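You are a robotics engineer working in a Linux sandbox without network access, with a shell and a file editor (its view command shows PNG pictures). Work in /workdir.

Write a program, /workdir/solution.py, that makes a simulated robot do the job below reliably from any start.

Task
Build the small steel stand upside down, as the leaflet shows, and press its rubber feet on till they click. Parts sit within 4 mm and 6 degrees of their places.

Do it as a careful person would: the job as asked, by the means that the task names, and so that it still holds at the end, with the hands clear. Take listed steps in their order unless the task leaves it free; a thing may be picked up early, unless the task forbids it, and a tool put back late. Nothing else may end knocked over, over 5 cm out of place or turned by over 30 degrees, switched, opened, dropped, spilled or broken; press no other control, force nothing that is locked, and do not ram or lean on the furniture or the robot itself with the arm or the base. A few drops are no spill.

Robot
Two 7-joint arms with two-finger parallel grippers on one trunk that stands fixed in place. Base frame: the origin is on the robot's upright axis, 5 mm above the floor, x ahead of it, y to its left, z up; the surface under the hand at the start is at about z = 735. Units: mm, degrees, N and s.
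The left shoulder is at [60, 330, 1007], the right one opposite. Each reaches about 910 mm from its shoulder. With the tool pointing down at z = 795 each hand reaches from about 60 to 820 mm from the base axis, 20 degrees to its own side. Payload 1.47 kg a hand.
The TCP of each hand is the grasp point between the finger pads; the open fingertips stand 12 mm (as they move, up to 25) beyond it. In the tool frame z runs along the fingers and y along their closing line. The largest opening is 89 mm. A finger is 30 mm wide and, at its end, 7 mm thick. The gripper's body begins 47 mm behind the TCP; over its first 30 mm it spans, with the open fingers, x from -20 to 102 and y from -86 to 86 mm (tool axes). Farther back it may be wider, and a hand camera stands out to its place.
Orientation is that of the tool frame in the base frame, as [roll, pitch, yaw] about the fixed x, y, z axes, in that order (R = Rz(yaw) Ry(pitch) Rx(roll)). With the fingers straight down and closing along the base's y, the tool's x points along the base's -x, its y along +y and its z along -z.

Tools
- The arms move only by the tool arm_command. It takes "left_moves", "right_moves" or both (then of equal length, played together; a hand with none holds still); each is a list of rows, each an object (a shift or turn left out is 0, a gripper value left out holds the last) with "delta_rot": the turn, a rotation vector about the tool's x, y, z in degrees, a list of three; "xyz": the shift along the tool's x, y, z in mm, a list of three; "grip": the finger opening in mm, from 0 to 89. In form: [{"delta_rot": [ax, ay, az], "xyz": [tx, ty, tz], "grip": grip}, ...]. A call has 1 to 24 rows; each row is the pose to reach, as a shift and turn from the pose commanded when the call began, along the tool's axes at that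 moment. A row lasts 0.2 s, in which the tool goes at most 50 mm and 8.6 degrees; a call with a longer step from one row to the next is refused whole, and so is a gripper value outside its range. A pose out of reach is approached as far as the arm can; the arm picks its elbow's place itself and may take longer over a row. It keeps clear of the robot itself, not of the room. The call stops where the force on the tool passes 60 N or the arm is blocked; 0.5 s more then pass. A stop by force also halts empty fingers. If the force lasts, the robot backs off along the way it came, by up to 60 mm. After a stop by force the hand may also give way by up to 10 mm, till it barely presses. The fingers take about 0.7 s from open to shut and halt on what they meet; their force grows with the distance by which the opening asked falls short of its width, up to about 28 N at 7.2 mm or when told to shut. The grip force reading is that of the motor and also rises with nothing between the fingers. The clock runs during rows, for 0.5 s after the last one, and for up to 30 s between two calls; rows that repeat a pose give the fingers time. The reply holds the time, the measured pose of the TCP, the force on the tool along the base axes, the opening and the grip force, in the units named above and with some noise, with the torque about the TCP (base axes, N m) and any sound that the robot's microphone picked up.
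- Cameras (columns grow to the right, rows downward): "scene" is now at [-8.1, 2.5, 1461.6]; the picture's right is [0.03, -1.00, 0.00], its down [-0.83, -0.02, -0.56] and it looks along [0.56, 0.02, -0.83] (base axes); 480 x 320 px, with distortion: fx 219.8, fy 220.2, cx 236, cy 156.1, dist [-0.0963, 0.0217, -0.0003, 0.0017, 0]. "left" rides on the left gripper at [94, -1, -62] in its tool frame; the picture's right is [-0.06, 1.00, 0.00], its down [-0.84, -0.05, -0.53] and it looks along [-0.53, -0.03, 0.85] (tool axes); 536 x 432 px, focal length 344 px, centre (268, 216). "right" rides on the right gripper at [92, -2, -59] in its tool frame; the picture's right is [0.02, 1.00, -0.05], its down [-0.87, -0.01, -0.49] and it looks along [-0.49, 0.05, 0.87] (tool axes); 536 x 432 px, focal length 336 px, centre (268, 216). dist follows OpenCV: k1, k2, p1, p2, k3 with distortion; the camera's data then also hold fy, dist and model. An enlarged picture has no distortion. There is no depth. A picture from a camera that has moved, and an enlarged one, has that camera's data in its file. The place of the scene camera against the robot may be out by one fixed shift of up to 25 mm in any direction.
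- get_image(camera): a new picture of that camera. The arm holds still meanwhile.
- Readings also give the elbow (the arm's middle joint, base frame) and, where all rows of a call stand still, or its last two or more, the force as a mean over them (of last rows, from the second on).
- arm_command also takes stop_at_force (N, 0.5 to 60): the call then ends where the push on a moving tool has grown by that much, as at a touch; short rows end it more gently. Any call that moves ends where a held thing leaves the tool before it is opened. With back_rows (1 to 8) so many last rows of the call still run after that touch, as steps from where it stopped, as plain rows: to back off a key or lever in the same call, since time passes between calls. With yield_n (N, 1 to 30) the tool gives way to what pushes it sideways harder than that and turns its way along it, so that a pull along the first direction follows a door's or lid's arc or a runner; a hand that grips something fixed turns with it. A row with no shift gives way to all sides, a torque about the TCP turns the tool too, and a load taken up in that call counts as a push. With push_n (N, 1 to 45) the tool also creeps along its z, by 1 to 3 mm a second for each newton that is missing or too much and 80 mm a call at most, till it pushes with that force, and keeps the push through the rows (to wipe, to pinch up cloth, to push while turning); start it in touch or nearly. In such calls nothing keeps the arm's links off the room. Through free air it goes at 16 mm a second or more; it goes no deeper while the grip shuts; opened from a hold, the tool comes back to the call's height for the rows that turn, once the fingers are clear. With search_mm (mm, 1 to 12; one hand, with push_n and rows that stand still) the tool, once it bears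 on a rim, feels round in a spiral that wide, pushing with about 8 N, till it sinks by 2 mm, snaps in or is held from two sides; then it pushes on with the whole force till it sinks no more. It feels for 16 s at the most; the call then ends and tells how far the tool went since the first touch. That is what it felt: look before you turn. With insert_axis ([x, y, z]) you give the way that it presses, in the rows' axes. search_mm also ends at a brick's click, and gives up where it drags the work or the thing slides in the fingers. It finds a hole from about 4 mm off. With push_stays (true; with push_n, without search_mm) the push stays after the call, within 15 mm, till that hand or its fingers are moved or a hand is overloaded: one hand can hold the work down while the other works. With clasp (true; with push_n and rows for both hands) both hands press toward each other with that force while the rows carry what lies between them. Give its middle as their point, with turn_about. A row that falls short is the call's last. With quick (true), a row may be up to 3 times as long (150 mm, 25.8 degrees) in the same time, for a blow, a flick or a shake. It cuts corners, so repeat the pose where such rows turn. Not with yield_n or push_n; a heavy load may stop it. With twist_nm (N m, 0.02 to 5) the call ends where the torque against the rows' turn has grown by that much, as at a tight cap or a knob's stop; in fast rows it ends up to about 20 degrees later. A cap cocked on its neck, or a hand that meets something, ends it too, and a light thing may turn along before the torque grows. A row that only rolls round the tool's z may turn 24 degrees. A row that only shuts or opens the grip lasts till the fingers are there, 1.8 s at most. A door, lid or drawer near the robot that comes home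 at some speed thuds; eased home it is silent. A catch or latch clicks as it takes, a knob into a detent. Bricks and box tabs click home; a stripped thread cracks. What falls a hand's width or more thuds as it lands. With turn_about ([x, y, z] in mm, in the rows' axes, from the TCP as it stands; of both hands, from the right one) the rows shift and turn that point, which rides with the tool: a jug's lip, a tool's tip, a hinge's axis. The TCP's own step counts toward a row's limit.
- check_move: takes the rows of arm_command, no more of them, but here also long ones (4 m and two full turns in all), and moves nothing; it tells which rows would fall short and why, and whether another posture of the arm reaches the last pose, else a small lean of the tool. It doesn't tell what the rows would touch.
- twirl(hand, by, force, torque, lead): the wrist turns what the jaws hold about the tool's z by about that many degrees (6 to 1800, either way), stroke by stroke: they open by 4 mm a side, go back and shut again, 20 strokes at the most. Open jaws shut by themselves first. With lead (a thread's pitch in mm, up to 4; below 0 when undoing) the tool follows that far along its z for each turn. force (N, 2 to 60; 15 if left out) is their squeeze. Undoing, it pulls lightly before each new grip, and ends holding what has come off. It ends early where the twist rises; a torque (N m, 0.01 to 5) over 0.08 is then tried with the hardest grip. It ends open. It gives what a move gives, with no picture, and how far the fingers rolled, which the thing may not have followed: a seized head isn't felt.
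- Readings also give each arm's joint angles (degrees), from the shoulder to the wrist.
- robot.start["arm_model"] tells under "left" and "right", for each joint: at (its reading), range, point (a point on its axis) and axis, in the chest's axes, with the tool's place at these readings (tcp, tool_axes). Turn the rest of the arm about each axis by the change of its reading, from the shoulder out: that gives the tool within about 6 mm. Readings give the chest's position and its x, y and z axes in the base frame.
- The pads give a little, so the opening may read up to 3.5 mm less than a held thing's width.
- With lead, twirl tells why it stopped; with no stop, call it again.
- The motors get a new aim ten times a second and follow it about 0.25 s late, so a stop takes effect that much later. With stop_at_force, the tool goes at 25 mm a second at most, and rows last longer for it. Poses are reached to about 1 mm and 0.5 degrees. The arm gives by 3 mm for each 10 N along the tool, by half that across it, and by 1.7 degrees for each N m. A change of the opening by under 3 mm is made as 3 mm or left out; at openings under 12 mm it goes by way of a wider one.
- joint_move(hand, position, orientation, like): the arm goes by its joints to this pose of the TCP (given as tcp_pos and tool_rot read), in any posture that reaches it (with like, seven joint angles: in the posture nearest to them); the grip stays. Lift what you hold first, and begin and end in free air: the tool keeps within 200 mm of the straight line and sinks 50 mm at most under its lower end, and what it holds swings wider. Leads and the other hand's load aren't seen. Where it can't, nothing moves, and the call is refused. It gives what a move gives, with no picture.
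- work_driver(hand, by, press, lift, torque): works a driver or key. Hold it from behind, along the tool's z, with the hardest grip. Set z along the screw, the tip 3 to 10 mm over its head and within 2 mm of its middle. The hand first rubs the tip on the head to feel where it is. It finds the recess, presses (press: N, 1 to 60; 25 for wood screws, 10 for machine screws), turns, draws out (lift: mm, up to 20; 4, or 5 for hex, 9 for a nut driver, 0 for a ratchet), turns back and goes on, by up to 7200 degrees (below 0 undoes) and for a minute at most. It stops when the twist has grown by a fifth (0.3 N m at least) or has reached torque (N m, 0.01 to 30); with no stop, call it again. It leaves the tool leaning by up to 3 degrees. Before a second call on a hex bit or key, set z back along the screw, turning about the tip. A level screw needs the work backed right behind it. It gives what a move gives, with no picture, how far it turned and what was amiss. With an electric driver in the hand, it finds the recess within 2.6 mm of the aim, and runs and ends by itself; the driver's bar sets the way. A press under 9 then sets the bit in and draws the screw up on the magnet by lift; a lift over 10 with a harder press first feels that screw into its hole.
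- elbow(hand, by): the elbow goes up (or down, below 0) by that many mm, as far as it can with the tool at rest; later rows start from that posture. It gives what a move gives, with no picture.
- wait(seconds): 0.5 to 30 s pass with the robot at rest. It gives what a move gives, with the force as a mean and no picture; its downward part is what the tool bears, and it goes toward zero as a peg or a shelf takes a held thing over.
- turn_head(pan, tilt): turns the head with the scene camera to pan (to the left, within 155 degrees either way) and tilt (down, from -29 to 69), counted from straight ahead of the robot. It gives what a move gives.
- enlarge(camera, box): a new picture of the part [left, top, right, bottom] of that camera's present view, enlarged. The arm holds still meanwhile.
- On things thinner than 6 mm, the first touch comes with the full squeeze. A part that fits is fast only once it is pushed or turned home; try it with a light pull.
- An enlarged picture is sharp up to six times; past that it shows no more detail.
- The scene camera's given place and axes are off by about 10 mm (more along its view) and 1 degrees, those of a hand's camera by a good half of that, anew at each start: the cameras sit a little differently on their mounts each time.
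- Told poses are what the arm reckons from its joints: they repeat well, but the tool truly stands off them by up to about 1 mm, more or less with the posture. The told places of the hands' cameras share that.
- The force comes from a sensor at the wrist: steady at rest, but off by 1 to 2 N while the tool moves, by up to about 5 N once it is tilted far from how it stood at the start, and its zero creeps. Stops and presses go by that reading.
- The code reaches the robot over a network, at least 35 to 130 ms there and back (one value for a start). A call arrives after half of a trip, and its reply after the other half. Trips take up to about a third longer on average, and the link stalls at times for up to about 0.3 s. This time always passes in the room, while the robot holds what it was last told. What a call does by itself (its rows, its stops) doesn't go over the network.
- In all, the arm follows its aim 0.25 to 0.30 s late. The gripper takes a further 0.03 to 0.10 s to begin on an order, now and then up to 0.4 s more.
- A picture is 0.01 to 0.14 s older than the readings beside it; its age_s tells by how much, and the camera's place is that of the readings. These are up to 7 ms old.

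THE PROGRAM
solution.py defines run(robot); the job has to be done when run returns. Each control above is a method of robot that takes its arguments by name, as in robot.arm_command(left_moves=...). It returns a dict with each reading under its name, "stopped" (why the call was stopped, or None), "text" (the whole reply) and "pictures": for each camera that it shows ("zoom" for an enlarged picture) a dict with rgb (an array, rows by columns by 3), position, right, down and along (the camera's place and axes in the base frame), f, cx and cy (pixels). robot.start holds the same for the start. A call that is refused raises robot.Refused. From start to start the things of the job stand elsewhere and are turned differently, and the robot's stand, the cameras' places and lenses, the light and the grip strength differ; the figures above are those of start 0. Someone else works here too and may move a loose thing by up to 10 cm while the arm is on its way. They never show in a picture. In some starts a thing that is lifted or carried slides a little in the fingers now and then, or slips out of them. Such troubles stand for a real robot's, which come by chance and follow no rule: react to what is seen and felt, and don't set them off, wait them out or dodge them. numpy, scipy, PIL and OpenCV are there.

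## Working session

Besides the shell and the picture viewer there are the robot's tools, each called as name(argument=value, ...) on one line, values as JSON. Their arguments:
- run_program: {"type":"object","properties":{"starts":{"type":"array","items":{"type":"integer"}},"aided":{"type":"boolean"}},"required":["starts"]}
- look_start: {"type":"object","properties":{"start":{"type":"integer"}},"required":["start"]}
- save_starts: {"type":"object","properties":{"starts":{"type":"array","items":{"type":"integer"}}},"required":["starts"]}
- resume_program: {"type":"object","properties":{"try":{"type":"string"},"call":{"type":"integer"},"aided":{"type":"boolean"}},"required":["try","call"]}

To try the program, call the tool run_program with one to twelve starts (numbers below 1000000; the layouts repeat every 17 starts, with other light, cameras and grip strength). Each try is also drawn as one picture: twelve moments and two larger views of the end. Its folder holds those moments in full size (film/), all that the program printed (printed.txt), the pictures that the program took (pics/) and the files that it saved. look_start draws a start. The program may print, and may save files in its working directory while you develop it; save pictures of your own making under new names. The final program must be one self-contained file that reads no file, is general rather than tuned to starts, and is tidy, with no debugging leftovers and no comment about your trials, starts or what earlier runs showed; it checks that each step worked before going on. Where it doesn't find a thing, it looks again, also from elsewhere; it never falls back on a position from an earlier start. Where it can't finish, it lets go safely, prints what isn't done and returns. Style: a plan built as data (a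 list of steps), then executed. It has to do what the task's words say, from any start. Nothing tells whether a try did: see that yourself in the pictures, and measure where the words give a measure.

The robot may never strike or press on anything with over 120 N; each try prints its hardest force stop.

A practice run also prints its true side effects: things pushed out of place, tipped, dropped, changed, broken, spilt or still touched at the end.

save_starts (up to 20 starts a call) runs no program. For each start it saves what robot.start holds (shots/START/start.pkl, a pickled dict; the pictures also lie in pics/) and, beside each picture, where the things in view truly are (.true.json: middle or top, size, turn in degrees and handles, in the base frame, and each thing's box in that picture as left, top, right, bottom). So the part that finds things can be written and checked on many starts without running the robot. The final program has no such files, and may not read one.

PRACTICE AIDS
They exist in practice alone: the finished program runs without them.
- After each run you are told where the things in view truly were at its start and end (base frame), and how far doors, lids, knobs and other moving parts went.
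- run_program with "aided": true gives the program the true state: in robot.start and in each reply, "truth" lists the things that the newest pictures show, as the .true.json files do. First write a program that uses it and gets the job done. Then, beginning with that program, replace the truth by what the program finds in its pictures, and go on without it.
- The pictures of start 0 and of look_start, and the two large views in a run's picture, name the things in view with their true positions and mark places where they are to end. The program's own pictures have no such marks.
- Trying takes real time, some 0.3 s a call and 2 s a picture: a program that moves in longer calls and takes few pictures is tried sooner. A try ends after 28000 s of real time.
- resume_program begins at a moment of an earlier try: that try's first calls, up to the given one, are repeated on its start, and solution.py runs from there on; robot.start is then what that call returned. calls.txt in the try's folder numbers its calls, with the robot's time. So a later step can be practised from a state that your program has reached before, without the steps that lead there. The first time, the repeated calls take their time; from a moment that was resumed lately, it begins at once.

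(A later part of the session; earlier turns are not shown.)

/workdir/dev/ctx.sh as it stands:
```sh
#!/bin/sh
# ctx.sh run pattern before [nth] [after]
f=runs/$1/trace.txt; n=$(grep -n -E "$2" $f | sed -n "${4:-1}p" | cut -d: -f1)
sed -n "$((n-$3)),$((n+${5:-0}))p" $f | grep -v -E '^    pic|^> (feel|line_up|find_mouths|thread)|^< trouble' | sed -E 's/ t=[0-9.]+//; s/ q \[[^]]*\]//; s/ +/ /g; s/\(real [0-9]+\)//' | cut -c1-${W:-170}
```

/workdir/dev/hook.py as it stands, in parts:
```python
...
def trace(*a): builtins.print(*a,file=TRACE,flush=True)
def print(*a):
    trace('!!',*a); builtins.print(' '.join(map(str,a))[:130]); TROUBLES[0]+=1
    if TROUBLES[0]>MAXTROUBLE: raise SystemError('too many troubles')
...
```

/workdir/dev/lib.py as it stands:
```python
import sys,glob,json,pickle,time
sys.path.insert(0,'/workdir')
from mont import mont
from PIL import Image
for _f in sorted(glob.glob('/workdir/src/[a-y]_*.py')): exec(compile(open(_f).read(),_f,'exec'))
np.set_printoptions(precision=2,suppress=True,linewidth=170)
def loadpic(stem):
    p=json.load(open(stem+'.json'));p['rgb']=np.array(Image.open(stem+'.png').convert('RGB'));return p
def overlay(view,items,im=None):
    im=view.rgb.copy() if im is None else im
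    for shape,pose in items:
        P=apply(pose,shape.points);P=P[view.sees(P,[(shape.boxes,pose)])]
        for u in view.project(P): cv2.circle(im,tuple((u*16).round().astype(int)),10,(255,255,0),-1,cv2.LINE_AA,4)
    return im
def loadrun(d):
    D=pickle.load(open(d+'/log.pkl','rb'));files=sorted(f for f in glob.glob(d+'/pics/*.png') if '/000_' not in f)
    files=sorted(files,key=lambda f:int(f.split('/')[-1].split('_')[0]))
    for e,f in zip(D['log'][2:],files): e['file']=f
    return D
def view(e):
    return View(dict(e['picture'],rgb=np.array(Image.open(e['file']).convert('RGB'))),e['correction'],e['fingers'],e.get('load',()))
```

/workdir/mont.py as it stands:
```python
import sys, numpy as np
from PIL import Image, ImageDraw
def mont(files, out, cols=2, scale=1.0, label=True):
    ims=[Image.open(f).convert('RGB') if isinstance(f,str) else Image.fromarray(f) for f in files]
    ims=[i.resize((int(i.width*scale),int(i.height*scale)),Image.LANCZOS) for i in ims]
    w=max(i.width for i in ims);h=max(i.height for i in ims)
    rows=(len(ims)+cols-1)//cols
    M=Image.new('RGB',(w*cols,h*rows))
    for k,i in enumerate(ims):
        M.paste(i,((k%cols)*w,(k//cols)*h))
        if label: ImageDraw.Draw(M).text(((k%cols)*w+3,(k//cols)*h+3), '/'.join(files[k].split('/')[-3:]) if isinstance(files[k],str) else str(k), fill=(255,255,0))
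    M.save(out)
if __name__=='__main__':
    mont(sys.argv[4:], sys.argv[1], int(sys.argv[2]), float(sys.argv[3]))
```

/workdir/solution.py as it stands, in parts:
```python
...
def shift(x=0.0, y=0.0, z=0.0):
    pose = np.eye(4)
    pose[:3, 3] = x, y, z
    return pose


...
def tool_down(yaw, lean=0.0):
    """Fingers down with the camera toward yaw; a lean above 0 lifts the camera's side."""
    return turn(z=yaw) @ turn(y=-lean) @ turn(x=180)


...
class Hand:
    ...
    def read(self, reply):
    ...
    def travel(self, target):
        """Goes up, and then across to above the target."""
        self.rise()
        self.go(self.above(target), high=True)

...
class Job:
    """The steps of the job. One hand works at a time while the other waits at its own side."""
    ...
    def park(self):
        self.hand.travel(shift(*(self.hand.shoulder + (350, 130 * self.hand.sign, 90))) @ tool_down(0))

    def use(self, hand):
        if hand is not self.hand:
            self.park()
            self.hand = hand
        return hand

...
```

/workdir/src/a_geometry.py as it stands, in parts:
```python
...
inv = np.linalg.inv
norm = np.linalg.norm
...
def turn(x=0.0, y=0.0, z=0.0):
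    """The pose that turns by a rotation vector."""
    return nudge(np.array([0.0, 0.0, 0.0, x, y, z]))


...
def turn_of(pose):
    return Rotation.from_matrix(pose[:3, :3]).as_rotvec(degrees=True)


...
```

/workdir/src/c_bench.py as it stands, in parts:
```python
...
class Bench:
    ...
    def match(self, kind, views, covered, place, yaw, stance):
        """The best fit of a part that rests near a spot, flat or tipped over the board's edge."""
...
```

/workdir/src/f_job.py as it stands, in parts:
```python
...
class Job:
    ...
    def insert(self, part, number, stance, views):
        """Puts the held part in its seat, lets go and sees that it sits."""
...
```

run_program(starts=[40,58,59,43,45,46])

```text
start 40: the program ran to its end; ended at 1955 s after 1225 calls; force stops 0; side effects: none; picture: runs/019_start40/film.png
truly, at the start (base frame, mm): stand leg middle [457.0, 199.0, 842.0], turned 90.0 degrees; square sleeve middle [244.0, 190.0, 779.0], turned 143.0 degrees; stand leg middle [454.0, -417.0, 842.0], turned 90.0 degrees; square sleeve middle [401.0, -568.0, 760.0], turned 25.0 degrees; stand leg middle [532.0, -418.0, 842.0], turned 88.0 degrees; square sleeve middle [614.0, -260.0, 767.0], turned 34.0 degrees; stand leg middle [535.0, 199.0, 842.0], turned 89.0 degrees; square sleeve middle [500.0, 289.0, 779.0], turned -145.0 degrees; long rail middle [404.0, 66.0, 766.0], turned 172.0 degrees; long rail middle [414.0, 125.0, 766.0], turned 173.0 degrees; short rail middle [320.0, -368.0, 766.0], turned -41.0 degrees; short rail middle [542.0, -195.0, 766.0], turned -93.0 degrees; rubber foot middle [378.0, 338.0, 757.0], turned -117.0 degrees; rubber foot middle [258.0, -97.0, 769.0], turned -4.0 degrees; rubber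 foot middle [491.0, -474.0, 769.0], turned 122.0 degrees; rubber foot middle [298.0, 269.0, 769.0], turned -21.0 degrees
truly, at the end (base frame, mm): stand leg middle [327.0, 1.0, 845.0], turned 0.0 degrees; square sleeve middle [244.0, 190.0, 779.0], turned 143.0 degrees; stand leg middle [326.0, -218.0, 845.0], turned 90.0 degrees; square sleeve middle [401.0, -568.0, 760.0], turned 25.0 degrees; stand leg middle [486.0, -218.0, 845.0], turned 90.0 degrees; square sleeve middle [614.0, -260.0, 767.0], turned 34.0 degrees; stand leg middle [487.0, 1.0, 845.0], turned 0.0 degrees; square sleeve middle [500.0, 289.0, 779.0], turned -145.0 degrees; long rail middle [326.0, -109.0, 875.0], turned -90.0 degrees; long rail middle [486.0, -108.0, 875.0], turned -90.0 degrees; short rail middle [320.0, -368.0, 766.0], turned -41.0 degrees; short rail middle [468.0, -310.0, 766.0], turned 179.0 degrees; rubber foot middle [378.0, 338.0, 757.0], turned -117.0 degrees; rubber foot middle [258.0, -97.0, 769.0], turned -4.0 degrees; rubber foot middle [491.0, -474.0, 769.0], turned 122.0 degrees; rubber foot middle [298.0, 269.0, 769.0], turned -21.0 degrees
fit leg 1: the leg does not sit in its seat
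fit long rail 1: the long rail does not sit in its seat
fit long rail 1: a part was not where it had been
fit long rail 1: the long rail does not sit in its seat
fit long rail 1: the long rail does not sit in its seat
fit long rail 1: the long rail does not sit in its seat
fit long rail 2: the left arm stopped in row 13 (left hand): the arm was blocked (forearm on something outside); the commanded pos
fit long rail 2: the left arm stopped in row 15 (left hand): the arm was blocked (forearm on something outside); the commanded pos
fit long rail 2: the left arm stopped in row 15 (left hand): the arm was blocked (forearm on something outside); the commanded pos
fit long rail 2: the left arm stopped in row 15 (left hand): the arm was blocked (forearm on something outside); the commanded pos
fit long rail 2: the left arm stopped in row 15 (left hand): the arm was blocked (forearm on something outside); the commanded pos
fit long rail 2: the left arm stopped in row 15 (left hand): the arm was blocked (forearm on something outside); the commanded pos
fit long rail 2: the left arm stopped in row 15 (left hand): the arm was blocked (forearm on something outside); the commanded pos

start 58: the program ran to its end; ended at 1387 s after 846 calls; force stops 0; side effects: none; picture: runs/019_start58/film.png
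truly, at the start (base frame, mm): stand leg middle [451.0, 253.0, 835.0], turned 90.0 degrees; square sleeve middle [281.0, 187.0, 775.0], turned -158.0 degrees; stand leg middle [455.0, -334.0, 835.0], turned 90.0 degrees; square sleeve middle [627.0, -307.0, 757.0], turned 171.0 degrees; stand leg middle [530.0, -333.0, 835.0], turned 4.0 degrees; square sleeve middle [300.0, -253.0, 775.0], turned 178.0 degrees; stand leg middle [524.0, 225.0, 835.0], turned 78.0 degrees; square sleeve middle [375.0, 405.0, 764.0], turned -102.0 degrees; long rail middle [430.0, 138.0, 762.0], turned 172.0 degrees; long rail middle [232.0, 182.0, 762.0], turned -88.0 degrees; short rail middle [593.0, -396.0, 762.0], turned -1.0 degrees; short rail middle [609.0, -252.0, 760.0], turned -176.0 degrees; rubber foot middle [492.0, 338.0, 765.0], turned -26.0 degrees; rubber foot middle [260.0, -64.0, 765.0], turned 38.0 degrees; rubber foot middle [405.0, -437.0, 765.0], turned 58.0 degrees; rubber foot middle [423.0, 383.0, 758.0], turned -53.0 degrees
truly, at the end (base frame, mm): stand leg middle [330.0, 64.0, 838.0], turned 0.0 degrees; square sleeve middle [331.0, 64.0, 884.0], turned 90.0 degrees; stand leg middle [332.0, -145.0, 838.0], turned 90.0 degrees; square sleeve middle [485.0, -143.0, 884.0], turned 90.0 degrees; square sleeve middle [332.0, -144.0, 884.0], turned -90.0 degrees; square sleeve middle [483.0, 65.0, 884.0], turned -90.0 degrees; long rail middle [484.0, -40.0, 866.0], turned 90.0 degrees; long rail middle [331.0, -40.0, 866.0], turned -90.0 degrees; short rail middle [409.0, -143.0, 868.0], turned 0.0 degrees; short rail middle [407.0, 65.0, 868.0], turned -180.0 degrees; rubber foot middle [483.0, 65.0, 913.0], turned -90.0 degrees; rubber foot middle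 [332.0, -145.0, 913.0], turned 0.0 degrees; rubber foot middle [484.0, -144.0, 913.0], turned 90.0 degrees; rubber foot middle [330.0, 64.0, 913.0], turned 0.0 degrees; paint tin middle [653.0, 576.0, 824.0], turned 154.0 degrees
fit foot 4: the fingers met something on their way to the foot
The stand is built and its feet are pressed on.

start 59: the program ran to its end; ended at 1287 s after 790 calls; force stops 0; side effects: none; picture: runs/019_start59/film.png
truly, at the start (base frame, mm): stand leg middle [548.0, 275.0, 828.0], turned 90.0 degrees; square sleeve middle [676.0, 68.0, 766.0], turned -139.0 degrees; stand leg middle [547.0, -327.0, 828.0], turned 90.0 degrees; square sleeve middle [589.0, -397.0, 766.0], turned -163.0 degrees; stand leg middle [623.0, -327.0, 828.0], turned 90.0 degrees; square sleeve middle [355.0, -281.0, 766.0], turned 28.0 degrees; stand leg middle [625.0, 275.0, 828.0], turned -92.0 degrees; square sleeve middle [506.0, 323.0, 766.0], turned 135.0 degrees; long rail middle [361.0, -77.0, 753.0], turned -89.0 degrees; long rail middle [511.0, 191.0, 753.0], turned 180.0 degrees; short rail middle [392.0, -454.0, 752.0], turned 62.0 degrees; short rail middle [498.0, -284.0, 753.0], turned -152.0 degrees; rubber foot middle [354.0, 348.0, 756.0], turned -105.0 degrees; rubber foot middle [692.0, -356.0, 752.0], turned 146.0 degrees; rubber foot middle [616.0, -173.0, 756.0], turned -12.0 degrees; rubber foot middle [571.0, 407.0, 749.0], turned -172.0 degrees
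truly, at the end (base frame, mm): square sleeve middle [579.0, 81.0, 878.0], turned -90.0 degrees; stand leg middle [421.0, -133.0, 831.0], turned 90.0 degrees; square sleeve middle [579.0, -133.0, 878.0], turned -90.0 degrees; square sleeve middle [421.0, -132.0, 878.0], turned 90.0 degrees; stand leg middle [578.0, 81.0, 831.0], turned -180.0 degrees; square sleeve middle [422.0, 81.0, 878.0], turned 90.0 degrees; long rail middle [422.0, -25.0, 859.0], turned -90.0 degrees; long rail middle [578.0, -26.0, 859.0], turned 90.0 degrees; short rail middle [500.0, -133.0, 862.0], turned 0.0 degrees; short rail middle [500.0, 81.0, 862.0], turned -180.0 degrees; rubber foot middle [421.0, 82.0, 908.0], turned -179.0 degrees; rubber foot middle [578.0, -133.0, 908.0], turned -90.0 degrees; rubber foot middle [421.0, -132.0, 908.0], turned 0.0 degrees; rubber foot middle [579.0, 81.0, 908.0], turned 1.0 degrees
The stand is built and its feet are pressed on.

start 43: the program ran to its end; ended at 1507 s after 890 calls; force stops 0; side effects: none; picture: runs/019_start43/film.png
truly, at the start (base frame, mm): stand leg middle [667.0, 253.0, 839.0], turned 86.0 degrees; square sleeve middle [602.0, 409.0, 768.0], turned -74.0 degrees; stand leg middle [629.0, -338.0, 839.0], turned 86.0 degrees; square sleeve middle [719.0, -395.0, 779.0], turned 130.0 degrees; stand leg middle [704.0, -342.0, 839.0], turned 86.0 degrees; square sleeve middle [611.0, -420.0, 779.0], turned 137.0 degrees; stand leg middle [742.0, 248.0, 839.0], turned 86.0 degrees; square sleeve middle [723.0, 330.0, 779.0], turned -92.0 degrees; long rail middle [612.0, 134.0, 766.0], turned 176.0 degrees; long rail middle [627.0, 198.0, 766.0], turned -179.0 degrees; short rail middle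 [473.0, -483.0, 762.0], turned -89.0 degrees; short rail middle [735.0, -73.0, 766.0], turned -88.0 degrees; rubber foot middle [579.0, 290.0, 769.0], turned -161.0 degrees; rubber foot middle [422.0, -52.0, 769.0], turned 36.0 degrees; rubber foot middle [414.0, -238.0, 769.0], turned -128.0 degrees; rubber foot middle [674.0, 327.0, 769.0], turned 138.0 degrees
truly, at the end (base frame, mm): stand leg middle [531.0, 71.0, 842.0], turned -4.0 degrees; square sleeve middle [531.0, 71.0, 889.0], turned -94.0 degrees; stand leg middle [518.0, -139.0, 842.0], turned 87.0 degrees; stand leg middle [685.0, 61.0, 842.0], turned 86.0 degrees; square sleeve middle [685.0, 61.0, 889.0], turned -94.0 degrees; long rail middle [524.0, -34.0, 870.0], turned 86.0 degrees; long rail middle [678.0, -45.0, 870.0], turned 86.0 degrees; short rail middle [594.0, -144.0, 873.0], turned 176.0 degrees; short rail middle [609.0, 66.0, 873.0], turned 176.0 degrees; rubber foot middle [531.0, 71.0, 920.0], turned 86.0 degrees; rubber foot middle [518.0, -139.0, 920.0], turned -93.0 degrees; rubber foot middle [671.0, -150.0, 918.0], turned 176.0 degrees; rubber foot middle [685.0, 61.0, 918.0], turned 86.0 degrees; stand frame middle [601.0, -39.0, 778.0], turned -94.0 degrees; stand kit board middle [601.0, -39.0, 766.0], turned -94.0 degrees
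make room for the stand: the short rail did not come up freely
fit long rail 2: the left arm fell short of its aim
fit foot 1: the left arm stopped in row 16 (left hand): the held thing left the tool; the commanded pose is now the measured one
press foot 3 till it clicks: the right arm fell short of its aim
press foot 3 till it clicks: the right arm fell short of its aim
press foot 3 till it clicks: the right arm fell short of its aim
press foot 3 till it clicks: the right arm fell short of its aim
press foot 3 till it clicks: the right arm fell short of its aim
press foot 3 till it clicks: the right arm fell short of its aim
press foot 3 till it clicks: the right arm fell short of its aim
press foot 3 till it clicks: the right arm fell short of its aim
press foot 3 till it clicks: the right arm fell short of its aim
press foot 3 till it clicks: the right arm fell short of its aim

start 45: the program ran to its end; ended at 1640 s after 1039 calls; force stops 0; side effects: the hand isn't clear of st sleeve2; picture: runs/019_start45/film.png
truly, at the start (base frame, mm): stand leg middle [545.0, 217.0, 824.0], turned 88.0 degrees; square sleeve middle [382.0, 288.0, 762.0], turned 166.0 degrees; stand leg middle [519.0, -389.0, 824.0], turned 88.0 degrees; square sleeve middle [655.0, -294.0, 762.0], turned 33.0 degrees; stand leg middle [596.0, -393.0, 824.0], turned 2.0 degrees; square sleeve middle [597.0, -231.0, 762.0], turned 72.0 degrees; stand leg middle [622.0, 213.0, 824.0], turned 88.0 degrees; square sleeve middle [327.0, 144.0, 762.0], turned -68.0 degrees; long rail middle [506.0, 100.0, 749.0], turned -178.0 degrees; long rail middle [500.0, 170.0, 749.0], turned 176.0 degrees; short rail middle [637.0, -462.0, 749.0], turned -7.0 degrees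; short rail middle [464.0, -329.0, 749.0], turned 167.0 degrees; rubber foot middle [492.0, 285.0, 752.0], turned -92.0 degrees; rubber foot middle [455.0, -522.0, 740.0], turned 85.0 degrees; rubber foot middle [376.0, 351.0, 740.0], turned 173.0 degrees; stand frame middle [484.0, -84.0, 761.0], turned -92.0 degrees
truly, at the end (base frame, mm): stand leg middle [410.0, 27.0, 827.0], turned -3.0 degrees; square sleeve middle [411.0, 27.0, 874.0], turned -93.0 degrees; stand leg middle [401.0, -188.0, 827.0], turned 88.0 degrees; square sleeve middle [558.0, -195.0, 874.0], turned 177.0 degrees; square sleeve middle [401.0, -188.0, 874.0], turned -92.0 degrees; stand leg middle [568.0, 20.0, 827.0], turned -3.0 degrees; square sleeve middle [568.0, 20.0, 874.0], turned -93.0 degrees; long rail middle [563.0, -87.0, 856.0], turned -93.0 degrees; long rail middle [406.0, -81.0, 856.0], turned 88.0 degrees; short rail middle [480.0, -192.0, 858.0], turned -3.0 degrees; short rail middle [489.0, 24.0, 858.0], turned 177.0 degrees; rubber foot middle [568.0, 20.0, 905.0], turned -93.0 degrees; rubber foot middle [403.0, -146.0, 867.0], turned -2.0 degrees; rubber foot middle [559.0, -195.0, 905.0], turned 88.0 degrees; rubber foot middle [410.0, 27.0, 905.0], turned -93.0 degrees; stand frame middle [484.0, -84.0, 761.0], turned -92.0 degrees
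fit sleeve 2: the sleeve has slid too far in the fingers
fit sleeve 2: the sleeve has slid too far in the fingers
fit sleeve 2: the sleeve stuck above its seat
fit sleeve 2: the sleeve was not where it seemed to be
fit foot 4: the foot was no longer there
fit foot 4: the foot has slid too far in the fingers
fit foot 4: the left arm stopped in row 10 (left hand): the held thing left the tool; the commanded pose is now the measured one
press foot 4 till it clicks: the fingertips did not meet the foot
press foot 4 till it clicks: the fingertips did not meet the foot
press foot 4 till it clicks: the fingertips did not meet the foot
press foot 4 till it clicks: the fingertips did not meet the foot
press foot 4 till it clicks: the fingertips did not meet the foot
press foot 4 till it clicks: the fingertips did not meet the foot

start 46: the program ran to its end; ended at 1157 s after 704 calls; force stops 0; side effects: none; picture: runs/019_start46/film.png
truly, at the start (base frame, mm): stand leg middle [575.0, 271.0, 830.0], turned 93.0 degrees; square sleeve middle [357.0, 305.0, 769.0], turned -177.0 degrees; stand leg middle [604.0, -328.0, 830.0], turned 93.0 degrees; square sleeve middle [389.0, -296.0, 769.0], turned -138.0 degrees; stand leg middle [680.0, -325.0, 830.0], turned 93.0 degrees; square sleeve middle [725.0, -261.0, 769.0], turned 94.0 degrees; stand leg middle [623.0, 278.0, 830.0], turned -79.0 degrees; square sleeve middle [387.0, 362.0, 769.0], turned -135.0 degrees; long rail middle [545.0, 145.0, 756.0], turned -173.0 degrees; long rail middle [542.0, 209.0, 756.0], turned 180.0 degrees; short rail middle [613.0, -216.0, 756.0], turned 7.0 degrees; short rail middle [597.0, -469.0, 751.0], turned -162.0 degrees; rubber foot middle [483.0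, 305.0, 759.0], turned 100.0 degrees; rubber foot middle [488.0, -336.0, 759.0], turned -151.0 degrees; rubber foot middle [470.0, -225.0, 759.0], turned 8.0 degrees; rubber foot middle [615.0, 340.0, 759.0], turned -82.0 degrees
truly, at the end (base frame, mm): stand leg middle [459.0, 71.0, 833.0], turned 3.0 degrees; square sleeve middle [459.0, 71.0, 880.0], turned -177.0 degrees; square sleeve middle [470.0, -141.0, 880.0], turned -177.0 degrees; square sleeve middle [626.0, -134.0, 880.0], turned 3.0 degrees; square sleeve middle [614.0, 79.0, 880.0], turned 3.0 degrees; long rail middle [465.0, -35.0, 861.0], turned 93.0 degrees; long rail middle [620.0, -27.0, 861.0], turned -87.0 degrees; short rail middle [537.0, 75.0, 864.0], turned 3.0 degrees; short rail middle [547.0, -138.0, 864.0], turned -178.0 degrees; rubber foot middle [459.0, 71.0, 910.0], turned 3.0 degrees; rubber foot middle [626.0, -134.0, 910.0], turned -87.0 degrees; rubber foot middle [469.0, -142.0, 910.0], turned 93.0 degrees; rubber foot middle [614.0, 79.0, 910.0], turned -177.0 degrees; oil can middle [474.0, 576.0, 830.0], turned -136.0 degrees
fit long rail 2: the long rail was no longer there
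The stand is built and its feet are pressed on.
```

```bash
cd /workdir; cat > dev/brief.sh <<'E'
#!/bin/sh
# brief.sh run pattern before after [nth] : trace without arm readings
f=/tmp/brief.txt; grep -v -E '^    (pic|[lr] )|^> (feel|line_up|find_mouths|thread|recover|inspect|find |fit|insert)|^< trouble|^< feel False' runs/$1/trace.txt | sed -E 's/ +/ /g; s/\(real [0-9]+\)//' > $f
n=$(grep -n -E "$2" $f | sed -n "${5:-1}p" | cut -d: -f1); a=$((n-$3)); [ $a -lt 1 ] && a=1
sed -n "$a,$((n+$4))p" $f | cut -c1-${W:-150}
E
chmod +x dev/brief.sh; W=200 dev/brief.sh 019_start40 'find_frame \[' 0 0;  dev/brief.sh 019_start40 '^!! fit leg 1' 12 14; dev/brief.sh 019_start40 '^!! fit long rail 1' 16 8
```

```text
< find_frame [ 406.5 -108.7 759.2] z[-0. 0. 1.] yaw -90.2 s 0.9840 [-5.04 -5.95 -1.05][-0.03 0.46 0.02] [ 0.76 -4.57 -6.97][-0.22 0.09 -0.34]
 FIT 9 pick leg sup 0.79 d [-1.04 1.2 -0.41] [ 0. -0.01 -0.01] pics [36]
 FIT 10 find_mouths frame sup 0.76 d [-1.74 -2.4 -4.89] [ 0.31 -0.16 0.3 ] pics [37]
< find_mouths [-2.39 1.74 31.4 ]
 FIT 11 insert leg sup 0.81 d [-0.89 -0.94 0.43] [-0.26 0.27 0.08] pics [38, 39]
 FIT 12 find_mouths frame sup 0.78 d [-1.04 -2.39 -5.21] [-0.27 -0.15 0.27] pics [37, 38, 39]
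< find_mouths [-2.38 1.05 31.07]
< line_up [[-0.03, -0.15, -0.63]]
 FIT 13 thread leg sup 0.78 d [ 0.52 -0. -0.15] [ 0.05 -0.25 -0.02] pics [40]
< thread leg True
 FIT 14 insert leg sup 0.72 d [ 0.12 -0.08 -2.47] [-0.29 0.03 -0.05] pics [41]
 FIT 15 insert leg sup 0.74 d [ 1.16 -0.12 -0.11] [-0.02 -0.37 -0.07] pics [41, 42]
 FIT 16 insert leg sup 0.78 d [-0.46 -0.14 0.26] [0.01 0.32 0.1 ] pics [41, 42, 43, 44]
!! fit leg 1: the leg does not sit in its seat
 FIT 17 inspect leg sup 0.83 d [ 0.47 -0.3 0.26] [-0. 0.04 0. ] pics [46, 47, 48]
< inspect [ 485.78 -218.61 842.36] [ 485.8 -218.6 758.7] z[-0. 0. 1.] yaw 0.4
> pick leg cost 0.1 right w20 lean -15 [ 3. 0. 158.] open 40/34 
 FIT 18 pick leg sup 0.74 d [-2.13 0.66 -0.08] [ 0.01 -0.01 0.21] pics [49]
 FIT 19 find_mouths frame sup 0.76 d [-1.95 -2.68 -2.93] [ 0.23 -0.1 0.33] pics [50]
< find_mouths [-2.68 1.96 33.36]
 FIT 20 insert leg sup 0.83 d [-0.02 -1.12 -0.02] [-0.62 0.22 -0.02] pics [51, 52]
 FIT 21 find_mouths frame sup 0.78 d [-1.48 -2.7 -3.4 ] [ 0.05 -0.09 0.26] pics [50, 51, 52]
< find_mouths [-2.69 1.49 32.88]
< line_up [[-1.09, -1.09, 0.43]]
 FIT 22 thread leg sup 0.79 d [-0.04 0.49 0.03] [ 0.28 -0.08 0.13] pics [53]
< thread leg True
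 FIT 23 insert leg sup 0.75 d [ 0.19 0.29 -2.17] [-0.03 0.56 0.3 ] pics [54]
 FIT 24 insert leg sup 0.74 d [ 1.7 -0.19 -0.35] [-0.02 -0.85 -0.32] pics [54, 55]
> pick long rail cost 0.2 right w31 lean 0 [26. 0. 27.] open 51/45 
 FIT 47 pick long rail sup 0.66 d [-1.58 1.1 -1.36] [ 0. -0. 0.24] pics [94]
 FIT 48 find_mouths leg_end sup 0.93 d [-0.45 -0.99 -3.78] [-0.09 0.16 -0.03] pics [90, 91, 92, 93]
 FIT 49 find_mouths leg_end sup 0.93 d [-0.32 -1.53 -0.19] [-0.03 0.42 0.17] pics [90, 91, 92, 93]
< find_mouths [-1.8 -1.21 57.77] [-1.8 -0.05 57.36]
 FIT 50 insert long rail sup 0.87 d [ 0.02 -0.91 1.61] [-0.14 -0.55 -0.4 ] pics [95, 96]
 FIT 51 find_mouths leg_end sup 0.90 d [ 0.05 -0.07 -0.43] [-0.01 -0.03 -0.02] pics [90, 91, 92, 93, 95, 96]
 FIT 52 find_mouths leg_end sup 0.93 d [-0.01 -0.02 -0.02] [-0. 0.06 -0. ] pics [90, 91, 92, 93, 95, 96]
< find_mouths [-1.87 -1.26 57.34] [-1.8 -0.07 57.34]
< line_up [[0.19, -0.37, 0.07], [-0.56, -0.37, -0.19]]
< line_up [[0.3, -0.03, -0.09], [-0.45, -0.02, 0.1]]
 FIT 53 thread long rail sup 0.89 d [-0.54 0.02 -0.13] [0. 0.21 0.04] pics [97]
< thread long rail True
 FIT 54 insert long rail sup 0.41 d [-0. -0.1 -1.64] [-0.01 -0.46 0.19] pics [98]
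 FIT 55 insert long rail sup 0.36 d [ 0.27 0.04 -0.39] [-0.07 -0.58 -0.03] pics [98, 99]
 FIT 56 insert long rail sup 0.45 d [ 0.34 1.56 -0.35] [ 0.28 0.21 -0. ] pics [98, 99, 100, 101]
!! fit long rail 1: the long rail does not sit in its seat
> forget long rail [ 485.69 -108.27 870.96] 
< find long rail False [404. 65. 766.]t0
< find long rail True [404. 65. 766.]t0
< find long rail False [404. 65. 766.]t0
< find long rail True [404. 65. 766.]t0
< find long rail False [404. 65. 766.]t0
< find long rail True [404. 65. 766.]t0
!! fit long rail 1: a part was not where it had been
```

```bash
cd /workdir; ls runs/019_start40 runs/019_start40/pics | head -20; ls runs | tail -22 | tr '\n' ' '; W=200 dev/ctx.sh 019_start40 '^!! fit long rail 2' 7 1 0;  n=$(grep -n 'forearm on' runs/019_start40/trace.txt | head -1 | cut -d: -f1); sed -n "$((n-2)),$((n))p" runs/019_start40/trace.txt | cut -c1-200
```

```text
runs/019_start40:
calls.txt
film
film.png
log.pkl
pics
printed.txt
solution.py
trace.txt

runs/019_start40/pics:
000_left.json
000_left.png
000_right.json
000_right.png
000_scene.json
000_scene.png
008_right.json
008_right.png
010_zoom.json
011_start24 011_start25 011_start32 012_start17 013_start17 014_start17 014_start2 015_start17 016_start17 016_start2 017_start17 017_start2 018_start35 018_start37 018_start41 018_start42 019_start40 019_start43 019_start45 019_start46 019_start58 019_start59  l #1179 [ 307.3 -45.4 1053.5] tilt [ -0.3 -30. ] yaw -0.2 d408 ey372 F [-0.4 0.3 -1.3] o 44.9 
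 l #1181 [ 487.9 -46.7 1053.9] tilt [ -0.1 -30.3] yaw -0.1 d478 ey272 F [-0.6 0.4 -1.6] o 44.9 
 l #1183 [ 419. 392.6 1090.6] tilt [-0. -3.9] yaw -0.6 d424 ey546 F [-0.1 0.2 -0.9] o 44.9 ['the left forearm leant on something, up to 40 N', 'stopped in row 13 (left hand): the arm was blocked (fore
!! fit long rail 2: the left arm stopped in row 13 (left hand): the arm was blocked (forearm on something outside); the commanded pose is now the measured one
    l #1181 t=1878.1 [ 487.9  -46.7 1053.9] tilt [ -0.1 -30.3] yaw -0.1 q [-79  -4 126 108 -24  51  60] d478 ey272 F [-0.6  0.4 -1.6] o 44.9 
    pic 359 f 374.9
    l #1183 t=1881.4 [ 419.   392.6 1090.6] tilt [-0.  -3.9] yaw -0.6 q [-109   54  131  119  -40   97   28] d424 ey546 F [-0.1  0.2 -0.9] o 44.9 ['the left forearm leant on something, up to 40 N', 's
```

```bash
cd /workdir; for k in 1 4; do n=$(grep -n 'fell short' runs/019_start43/trace.txt | sed -n ${k}p | cut -d: -f1); sed -n "$((n-8)),$((n))p" runs/019_start43/trace.txt | cut -c1-170; done; W=200 dev/ctx.sh 019_start43 '^!! make room' 7 1 0; W=200 dev/ctx.sh 019_start58 '^!! fit foot 4' 10 1 0
```

```text
> find_mouths  (real 528)
  FIT 47 find_mouths leg_end sup 0.69 d [-2.08  0.03 -0.27] [ 0.54 -0.57  0.02] pics [88, 89, 90, 91]
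  FIT 48 find_mouths leg_end sup 0.84 d [-1.52  0.13  0.2 ] [ 0.03 -0.36 -0.02] pics [88, 89, 90, 91]
< find_mouths [-0.07  1.81 58.67] [-2.    0.82 58.49]
    l #283 t=517.4 [677.1 -24.  992.2] tilt [-9.6 -1.9] yaw -94.3 q [ 32  57 -16  30  22  89 -70] d648 ey199 F [ 0.4  0.  -2.1] o 30.1 
    l #284 t=518.2 [677.1 -24.2 991.8] tilt [-9.6 -1.9] yaw -94.3 q [ 32  57 -16  30  22  89 -70] d648 ey199 F [ 0.6  0.  -2. ] o 30.1 
    l #285 t=519.0 [677.1 -24.2 991.8] tilt [-9.6 -1.9] yaw -94.3 q [ 32  57 -16  30  22  89 -70] d648 ey199 F [ 0.6  0.1 -2. ] o 30.1 
    l #286 t=520.2 [677.1 -24.2 991.8] tilt [-9.6 -1.9] yaw -94.3 q [ 32  57 -16  30  22  89 -70] d648 ey199 F [ 0.6  0.1 -2. ] o 30.1 
< trouble insert the left arm fell short of its aim
    r #847 t=1464.5 [ 671.7 -149.   952.1] tilt [ 0.2 -0.3] yaw 30.2 q [ 166  -45 -129   69  -34   80    3] d593 ey-347 F [ 0.7  0.5 36.5] o 0.0 
    r #848 t=1465.5 [ 671.  -148.9  951.4] tilt [-0.1 -0.3] yaw 29.8 q [ 166  -45 -129   70  -34   80    4] d592 ey-347 F [ 0.5  0.5 39.7] o 0.0 ['heard: snap']
    r #849 t=1467.3 [ 668.2 -151.6  968. ] tilt [-0.8  1.7] yaw 29.9 q [ 168  -46 -129   64  -34   86    3] d604 ey-340 F [ 0.6 -0.1  0.3] o 0.0 
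> press 2 (real 1646)
    r #850 t=1468.4 [ 668.  -152.2  992.7] tilt [-0.8  1.7] yaw 29.8 q [ 169  -46 -128   60  -34   90    2] d613 ey-334 F [0.7 0.  0.5] o 0.0 
    r #851 t=1470.6 [546.4  45.8 992.8] tilt [-0.   0.4] yaw 3.3 q [175 -61 -91  69 -62 100  63] d588 ey-299 F [0.7 0.  0.3] o 0.0 
    r #852 t=1471.4 [545.7  47.2 993. ] tilt [-0.   0.4] yaw 2.7 q [175 -61 -91  69 -62  99  63] d589 ey-298 F [0.5 0.  0.5] o 0.0 
    r #853 t=1472.2 [544.7  48.9 992.8] tilt [-0.   0.4] yaw 2.8 q [176 -61 -91  69 -62  99  64] d589 ey-297 F [0.7 0.1 0.5] o 0.0 
< trouble press the right arm fell short of its aim
< feel False [ 0.33 0.19 -0.15] [ 0.1 -0.19 -0.01]
 r #70 [735.3 -85.7 789.5] tilt [10.1 0. ] yaw -88.6 d630 ey-252 F [-0.4 0.2 0.1] o 30.1 
 r #71 [736. -85.6 823.1] tilt [10.1 -0.1] yaw -88.7 d632 ey-252 F [0.1 0. 0. ] o 0.0 ['stopped in row 8 (right hand): the held thing left the tool; the commanded pose is now the']
< feel True [ 0.7 0.1 -1.4] [ 0. -0.1 -0.12]
!! make room for the stand: the short rail did not come up freely
 l #703 [ 420.3 391.1 1046.2] tilt [0.2 0.1] yaw -68.4 d407 ey412 F [0.2 0.4 0.5] o 39.5 
 l #704 [ 420.4 391. 1046.2] tilt [0.2 0.1] yaw -68.4 d407 ey412 F [0.4 0.5 0.5] o 46.5 
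 l #705 [420.8 391.5 814.4] tilt [ 0.2 -0.1] yaw -68.0 d294 ey357 F [0.4 0.9 0.5] o 46.5 
 FIT 139 pick foot sup 0.67 d [-0.33 0.06 -0.65] [-0.01 0. -0.03] pics [209]
 l #707 [419.6 391.6 768. ] tilt [-0.3 -0. ] yaw -68.0 d289 ey314 F [0.3 0.5 0.5] o 46.5 ['stopped in row 11 (left hand): the force on the tool changed by as much as was asked; the ']
< feel True [ 0.03 0.11 -0.82] [-0.31 -0.02 0.22]
!! fit foot 4: the fingers met something on their way to the foot
```

```bash
cd /workdir; cat > dev/post.py <<'E'
import re,sys,glob,numpy as np
for f in sorted(glob.glob(f'/workdir/runs/{sys.argv[1]}*/trace.txt')):
    out=[]
    for s in 'lr':
        R=[(list(map(int,m.group(1).split()))+[int(m.group(2))]) for l in open(f) if l.startswith(f'    {s} #') for m in [re.search(r' q \[([^\]]*)\] d\d+ ey(-?\d+)',l)]]
        R=np.array(R[1:]);out.append(f"{s} q1 {np.percentile(R[:,0],[0,10,50,90,100]).astype(int)} q3 {np.percentile(R[:,2],[0,100]).astype(int)} ey {abs(R[:,7]).max()}")
    print(f.split('/')[-2],*out)
E
python3 dev/post.py '01[89]'; python3 - <<'E'
import pickle,numpy as np
s=pickle.load(open('/workdir/shots/0/start.pkl','rb'))
for k in 'left','right':
    m=s['arm_model'][k];print(np.array(m['range']).tolist(),np.round(m['axis'],2)[:3].tolist(),np.round(m['point']).tolist()[:4])
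E
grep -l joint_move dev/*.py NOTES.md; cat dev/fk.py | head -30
```

```text
018_start35 l q1 [-33  -8   9  29  83] q3 [-39  49] ey 525 r q1 [-22  -4  20  50  86] q3 [-55  44] ey 536
018_start37 l q1 [-31  -8  30  53  71] q3 [-69  51] ey 525 r q1 [ 3 21 38 60 75] q3 [-68  18] ey 482
018_start41 l q1 [-74 -56   5  28 114] q3 [-56 109] ey 574 r q1 [-45 -11 -11  59  81] q3 [-25 111] ey 579
018_start42 l q1 [-153 -101  -31   26   38] q3 [-31 148] ey 550 r q1 [ 4 14 32 56 78] q3 [-78  18] ey 545
019_start40 l q1 [-170 -128  -69   45  108] q3 [-62 175] ey 577 r q1 [-70 -21  18  49  74] q3 [-57 112] ey 545
019_start43 l q1 [-20  11  32  54  99] q3 [-81  28] ey 469 r q1 [  1  14  68 175 176] q3 [-154   39] ey 501
019_start45 l q1 [-172 -117   -4   22   68] q3 [-26 167] ey 577 r q1 [-24  21  47 117 168] q3 [-155   16] ey 475
019_start46 l q1 [  3  22  42  56 138] q3 [-103   17] ey 501 r q1 [ 14  21  58 151 160] q3 [-142    6] ey 497
019_start58 l q1 [-19  19  53  72  92] q3 [-68  72] ey 561 r q1 [-47 -21   6  52  95] q3 [-52 108] ey 527
019_start59 l q1 [-10   3  27  51 175] q3 [-148   30] ey 576 r q1 [-13   3  28  69  79] q3 [-68  31] ey 536
[[-175.0, 175.0], [-116.0, 118.0], [-175.0, 175.0], [-3.0, 181.0], [-175.0, 175.0], [-95.0, 178.0], [-175.0, 175.0]] [[0.0, 0.0, -1.0], [-1.0, 0.0, 0.0], [0.0, 0.42, -0.91]] [[60.0, 330.0, 0.0], [60.0, 330.0, 0.0], [60.0, 208.0, 266.0], [105.0, 233.0, 278.0]]
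[[-175.0, 175.0], [-116.0, 118.0], [-175.0, 175.0], [-3.0, 181.0], [-175.0, 175.0], [-95.0, 178.0], [-175.0, 175.0]] [[0.0, 0.0, 1.0], [-0.48, 0.88, 0.0], [0.08, 0.04, 1.0]] [[60.0, -330.0, 0.0], [60.0, -330.0, 0.0], [84.0, -317.0, 292.0], [125.0, -285.0, 287.0]]
from lib import *
import re
S=pickle.load(open('/workdir/shots/18/start.pkl','rb'))
def fk(side,q):
    M=S['arm_model'][side];T=np.eye(4);P=[]
    for at,p,a,x in zip(M['at'],M['point'],M['axis'],q):
        P.append(apply(T,p)+S['chest position'])
        T=T@shift(*p)@turn(*(np.array(a)*(x-at)))@shift(*-np.array(p))
    return np.array(P+[apply(T,M['tcp'])+S['chest position']])
if __name__=='__main__':
  for r in sys.argv[1:]:
    for l in open(r+'/trace.txt'):
        m=re.match(r'\s+([lr]) t=(\S+).* q \[(.*?)\] (est \S+ \S+ \S+)',l)
        if m:
            q=np.array(m[3].split(),float);P=fk({'l':'left','r':'right'}[m[1]],q)
            if P[3][0]<-60 or abs(P[3][1])>480: print(r[-7:],m[1],m[2],'elbow',P[3].round(),'wrist',P[5].round(),'tcp',P[7].round(),m[4])
```

```bash
cd /workdir; (cat src/[a-y]_*.py; cat <<'E'
def run(robot):
    job=Job(robot)
    for h in job.hands[::-1]:
        s=h.side
        def show(tag,r=None):
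            r=r or robot.wait(seconds=0.5); h.read(r)
            print(s[0],tag,r['t'],np.round(r[s+'_tcp_pos']),np.round(r[s+'_joint angles']),np.round(r[s+'_elbow']),r['stopped']); return r
        def reset(r,q1=0):
            q=r[s+'_joint angles']; like=[q1,q[1]*np.cos(np.radians(q[0])),q[0]+q[2]-q1,*q[3:]]
            try: return show('reset',robot.joint_move(hand=s,position=list(r[s+'_tcp_pos']),orientation=list(r[s+'_tool_rot']),like=[float(x) for x in like]))
            except robot.Refused as e: print('refused',e); return r
        r=show('start'); r=reset(r)
        h.travel(shift(450,50*h.sign,1080)@tool_down(0,20)); r=show('moved'); r=reset(r)
        q=r[s+'_joint angles']
        r=show('flip',robot.joint_move(hand=s,position=list(r[s+'_tcp_pos']),orientation=list(r[s+'_tool_rot']),like=[170,-q[1],q[0]+q[2]-170,*q[3:]]))
        print(r['text'][-300:] if s=='left' else '')
        r=reset(r)
        h.travel(shift(410,460*h.sign,1097)@tool_down(0,0)); r=show('parked'); r=reset(r)
E
) > solution.py
```

```text
(no output)
```

run_program(starts=[0])

```text
start 0: the program crashed; ended at 10 s after 4 calls; force stops 1, the hardest at 61 N; side effects: none; picture: runs/020_start0/film.png
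truly, at the start (base frame, mm): stand leg middle [476.0, 253.0, 827.0], turned 97.0 degrees; square sleeve middle [620.0, 58.0, 766.0], turned 97.0 degrees; stand leg middle [544.0, -341.0, 827.0], turned 97.0 degrees; square sleeve middle [636.0, -199.0, 766.0], turned -162.0 degrees; stand leg middle [620.0, -332.0, 827.0], turned 97.0 degrees; square sleeve middle [361.0, -294.0, 766.0], turned 81.0 degrees; stand leg middle [551.0, 261.0, 827.0], turned 97.0 degrees; square sleeve middle [267.0, 248.0, 766.0], turned -166.0 degrees; long rail middle [429.0, 120.0, 753.0], turned 14.0 degrees; long rail middle [441.0, 178.0, 753.0], turned -165.0 degrees; short rail middle [504.0, -247.0, 753.0], turned 32.0 degrees; short rail middle [301.0, -140.0, 753.0], turned -84.0 degrees; rubber foot middle [431.0, 309.0, 756.0], turned 108.0 degrees; rubber foot middle [335.0, -396.0, 756.0], turned 90.0 degrees; rubber foot middle [367.0, 278.0, 756.0], turned -152.0 degrees; stand frame middle [463.0, -49.0, 765.0], turned -83.0 degrees
truly, at the end (base frame, mm): stand leg middle [476.0, 253.0, 827.0], turned 97.0 degrees; square sleeve middle [620.0, 58.0, 766.0], turned 97.0 degrees; stand leg middle [544.0, -341.0, 827.0], turned 97.0 degrees; square sleeve middle [636.0, -199.0, 766.0], turned -162.0 degrees; stand leg middle [620.0, -332.0, 827.0], turned 97.0 degrees; square sleeve middle [361.0, -294.0, 766.0], turned 81.0 degrees; stand leg middle [551.0, 261.0, 827.0], turned 97.0 degrees; square sleeve middle [267.0, 248.0, 766.0], turned -166.0 degrees; long rail middle [429.0, 120.0, 753.0], turned 14.0 degrees; long rail middle [441.0, 178.0, 753.0], turned -165.0 degrees; short rail middle [504.0, -247.0, 753.0], turned 32.0 degrees; short rail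 middle [301.0, -140.0, 753.0], turned -84.0 degrees; rubber foot middle [431.0, 309.0, 756.0], turned 108.0 degrees; rubber foot middle [335.0, -396.0, 756.0], turned 90.0 degrees; rubber foot middle [367.0, 278.0, 756.0], turned -152.0 degrees; stand frame middle [463.0, -49.0, 765.0], turned -83.0 degrees
l start 1.1 [ 462.  463. 1075.] [-90. -25.  58. 110.  21.  84. 143.] [ 105.  233. 1285.] None
l reset 3.4 [ 462.  463. 1075.] [ -9. -11.  -8. 111.  -1.  80. 163.] [  54.  337. 1305.] None
Traceback (most recent call last):
  File "solution.py", line 1652, in run
    h.travel(shift(450,50*h.sign,1080)@tool_down(0,20)); r=show('moved'); r=reset(r)
    ~~~~~~~~^^^^^^^^^^^^^^^^^^^^^^^^^^^^^^^^^^^^^^^^^^^
  File "solution.py", line 932, in travel
    self.go(self.above(target), high=True)
    ~~~~~~~^^^^^^^^^^^^^^^^^^^^^^^^^^^^^^^
  File "solution.py", line 903, in go
    raise Trouble(f"the {self.side} arm {stopped}")
<run_path>.Trouble: the left arm stopped in row 4 (left hand): the force on the tool passed its limit at 61 N (the readings are from after the stop) (hand on the other arm); the commanded pose is now the measured one
```

```bash
cd /workdir; python3 - <<'E'
s=open('solution.py').read()
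s=s.replace("    for h in job.hands[::-1]:\n","    job.use(job.hands[0]); job.park()\n    for h in job.hands[::-1]:\n")
open('solution.py','w').write(s)
E
```

```text
(no output)
```

run_program(starts=[0])

```text
start 0: the program ran to its end; ended at 54 s after 24 calls; force stops 0; side effects: none; picture: runs/021_start0/film.png
truly, at the start (base frame, mm): stand leg middle [476.0, 253.0, 827.0], turned 97.0 degrees; square sleeve middle [620.0, 58.0, 766.0], turned 97.0 degrees; stand leg middle [544.0, -341.0, 827.0], turned 97.0 degrees; square sleeve middle [636.0, -199.0, 766.0], turned -162.0 degrees; stand leg middle [620.0, -332.0, 827.0], turned 97.0 degrees; square sleeve middle [361.0, -294.0, 766.0], turned 81.0 degrees; stand leg middle [551.0, 261.0, 827.0], turned 97.0 degrees; square sleeve middle [267.0, 248.0, 766.0], turned -166.0 degrees; long rail middle [429.0, 120.0, 753.0], turned 14.0 degrees; long rail middle [441.0, 178.0, 753.0], turned -165.0 degrees; short rail middle [504.0, -247.0, 753.0], turned 32.0 degrees; short rail middle [301.0, -140.0, 753.0], turned -84.0 degrees; rubber foot middle [431.0, 309.0, 756.0], turned 108.0 degrees; rubber foot middle [335.0, -396.0, 756.0], turned 90.0 degrees; rubber foot middle [367.0, 278.0, 756.0], turned -152.0 degrees; stand frame middle [463.0, -49.0, 765.0], turned -83.0 degrees
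truly, at the end (base frame, mm): stand leg middle [476.0, 253.0, 827.0], turned 97.0 degrees; square sleeve middle [620.0, 58.0, 766.0], turned 97.0 degrees; stand leg middle [544.0, -341.0, 827.0], turned 97.0 degrees; square sleeve middle [636.0, -199.0, 766.0], turned -162.0 degrees; stand leg middle [620.0, -332.0, 827.0], turned 97.0 degrees; square sleeve middle [361.0, -294.0, 766.0], turned 81.0 degrees; stand leg middle [551.0, 261.0, 827.0], turned 97.0 degrees; square sleeve middle [267.0, 248.0, 766.0], turned -166.0 degrees; long rail middle [429.0, 120.0, 753.0], turned 14.0 degrees; long rail middle [441.0, 178.0, 753.0], turned -165.0 degrees; short rail middle [504.0, -247.0, 753.0], turned 32.0 degrees; short rail middle [301.0, -140.0, 753.0], turned -84.0 degrees; rubber foot middle [431.0, 309.0, 756.0], turned 108.0 degrees; rubber foot middle [335.0, -396.0, 756.0], turned 90.0 degrees; rubber foot middle [367.0, 278.0, 756.0], turned -152.0 degrees
l start 13.7 [ 410.  460. 1097.] [-51. -22.  24. 115.   9.  85. -29.] [  35.  264. 1296.] None
l reset 15.5 [ 410.  460. 1097.] [  1. -21. -17. 115.  -6.  85. -14.] [   3.  346. 1299.] None
l moved 19.5 [ 449.   49. 1080.] [ 12. -14.  26. 117.  -7.  60.  41.] [  31.  313. 1303.] None
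l reset 20.5 [ 449.   49. 1080.] [  4. -15.  33. 117.  -4.  60.  39.] [  24.  304. 1301.] None
l flip 24.5 [ 449.   50. 1080.] [ 164.   20. -130.  117.    5.   60.   32.] [   5.  272. 1294.] None
_moment: [0.01, -0.04, 0.0]
right_opening: 88.7
right_grasp_force: 0.1
right_joint angles: [-10.4, -20.3, -7.9, 115.7, -2.9, 84.5, -17.7]
right_elbow: [7.0, -328.0, 1299.8]
chest position: [0.1, -0.0, 1006.9]
chest axes: [[1.0, 0.0, 0.0], [0.0, 1.0, 0.0], [0.0, 0.0, 1.0]]
head pan, tilt: [1.6, 55.7]
l reset 28.6 [ 449.   50. 1080.] [ -3. -16.  39. 117.  -2.  60.  37.] [  19.  295. 1300.] None
l parked 32.6 [ 409.  459. 1097.] [-12. -20.  -7. 116.  -2.  84. -18.] [   6.  325. 1300.] None
l reset 33.6 [ 409.  460. 1097.] [ -1. -21. -15. 116.  -5.  84. -15.] [1.000e+00 3.420e+02 1.298e+03] None
r start 34.7 [ 410. -460. 1097.] [-10. -20.  -8. 116.  -3.  84. -18.] [   7. -328. 1300.] None
r reset 35.6 [ 410. -460. 1097.] [ -2. -21. -15. 116.  -5.  85. -15.] [   3. -342. 1299.] None
r moved 39.8 [ 450.  -50. 1080.] [ 10. -14.  28. 117.  -7.  60.  41.] [  31. -310. 1303.] None
r reset 40.8 [ 450.  -50. 1080.] [  2. -15.  35. 117.  -4.  60.  38.] [  24. -301. 1301.] None
r flip 45.0 [ 450.  -50. 1080.] [ 163.   20. -130.  117.    5.   60.   32.] [   5. -272. 1294.] None

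r reset 49.0 [ 450.  -50. 1080.] [ -3. -16.  39. 117.  -2.  60.  37.] [  20. -295. 1300.] None
r parked 53.0 [ 409. -460. 1096.] [-12. -20.  -7. 116.  -2.  84. -18.] [   6. -325. 1300.] None
r reset 54.0 [ 409. -459. 1096.] [ -2. -21. -15. 116.  -5.  84. -15.] [ 1.000e+00 -3.410e+02  1.299e+03] None
```

```bash
cd /workdir/dev; cat > t12.py <<'E'
from lib import *
import re
from scipy.optimize import least_squares
S=pickle.load(open('/workdir/shots/18/start.pkl','rb'))
def fk(side,q):
    M=S['arm_model'][side];T=np.eye(4)
    for at,p,a,x in zip(M['at'],M['point'],M['axis'],q): T=T@shift(*p)@turn(*(np.array(a)*(x-at)))@shift(*-np.array(p))
    return T@shift(*M['tcp'])
rows=[]
for f in glob.glob('../runs/019*/trace.txt'):
    for l in open(f):
        m=re.match(r'\s+([lr]) #\d+ t=\S+ \[(.*?)\].* q \[(.*?)\]',l)
        if m and float(m[2].split()[2])>975:
            q=np.array(m[3].split(),float)
            if 50<abs(q[2])<100: rows.append(({'l':'left','r':'right'}[m[1]],q))
out=[]
for s,q in rows[::len(rows)//150]:
    T=fk(s,q)
    def res(x):
        U=fk(s,np.insert(x,2,0));return np.r_[U[:3,3]-T[:3,3],turn_of(inv(T)@U)*5]
    r=least_squares(res,[q[0]+q[2],q[1]*np.cos(np.radians(q[2])),*q[3:]]);p=np.insert(r.x,2,0)
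    d=fk(s,(p+q)/2)[:3,3]-T[:3,3];out.append([abs(q[2]),d[2],norm(d)])
out=np.array(out)
for a,b in (50,65),(65,80),(80,100):
    o=out[(out[:,0]>a)&(out[:,0]<=b)];print(a,len(o),np.percentile(o[:,1],[0,10,50,100]),np.percentile(o[:,2],[50,90,100]))
E
python3 t12.py
```

```text
50 128 [-42.21 -34.94 -15.12  85.06] [ 28.04  47.36 103.97]
65 41 [-64.82 -55.82 -30.25 136.25] [ 37.42  64.95 141.8 ]
80 59 [-129.5   -70.08  367.9   380.46] [392.26 398.13 406.46]
```

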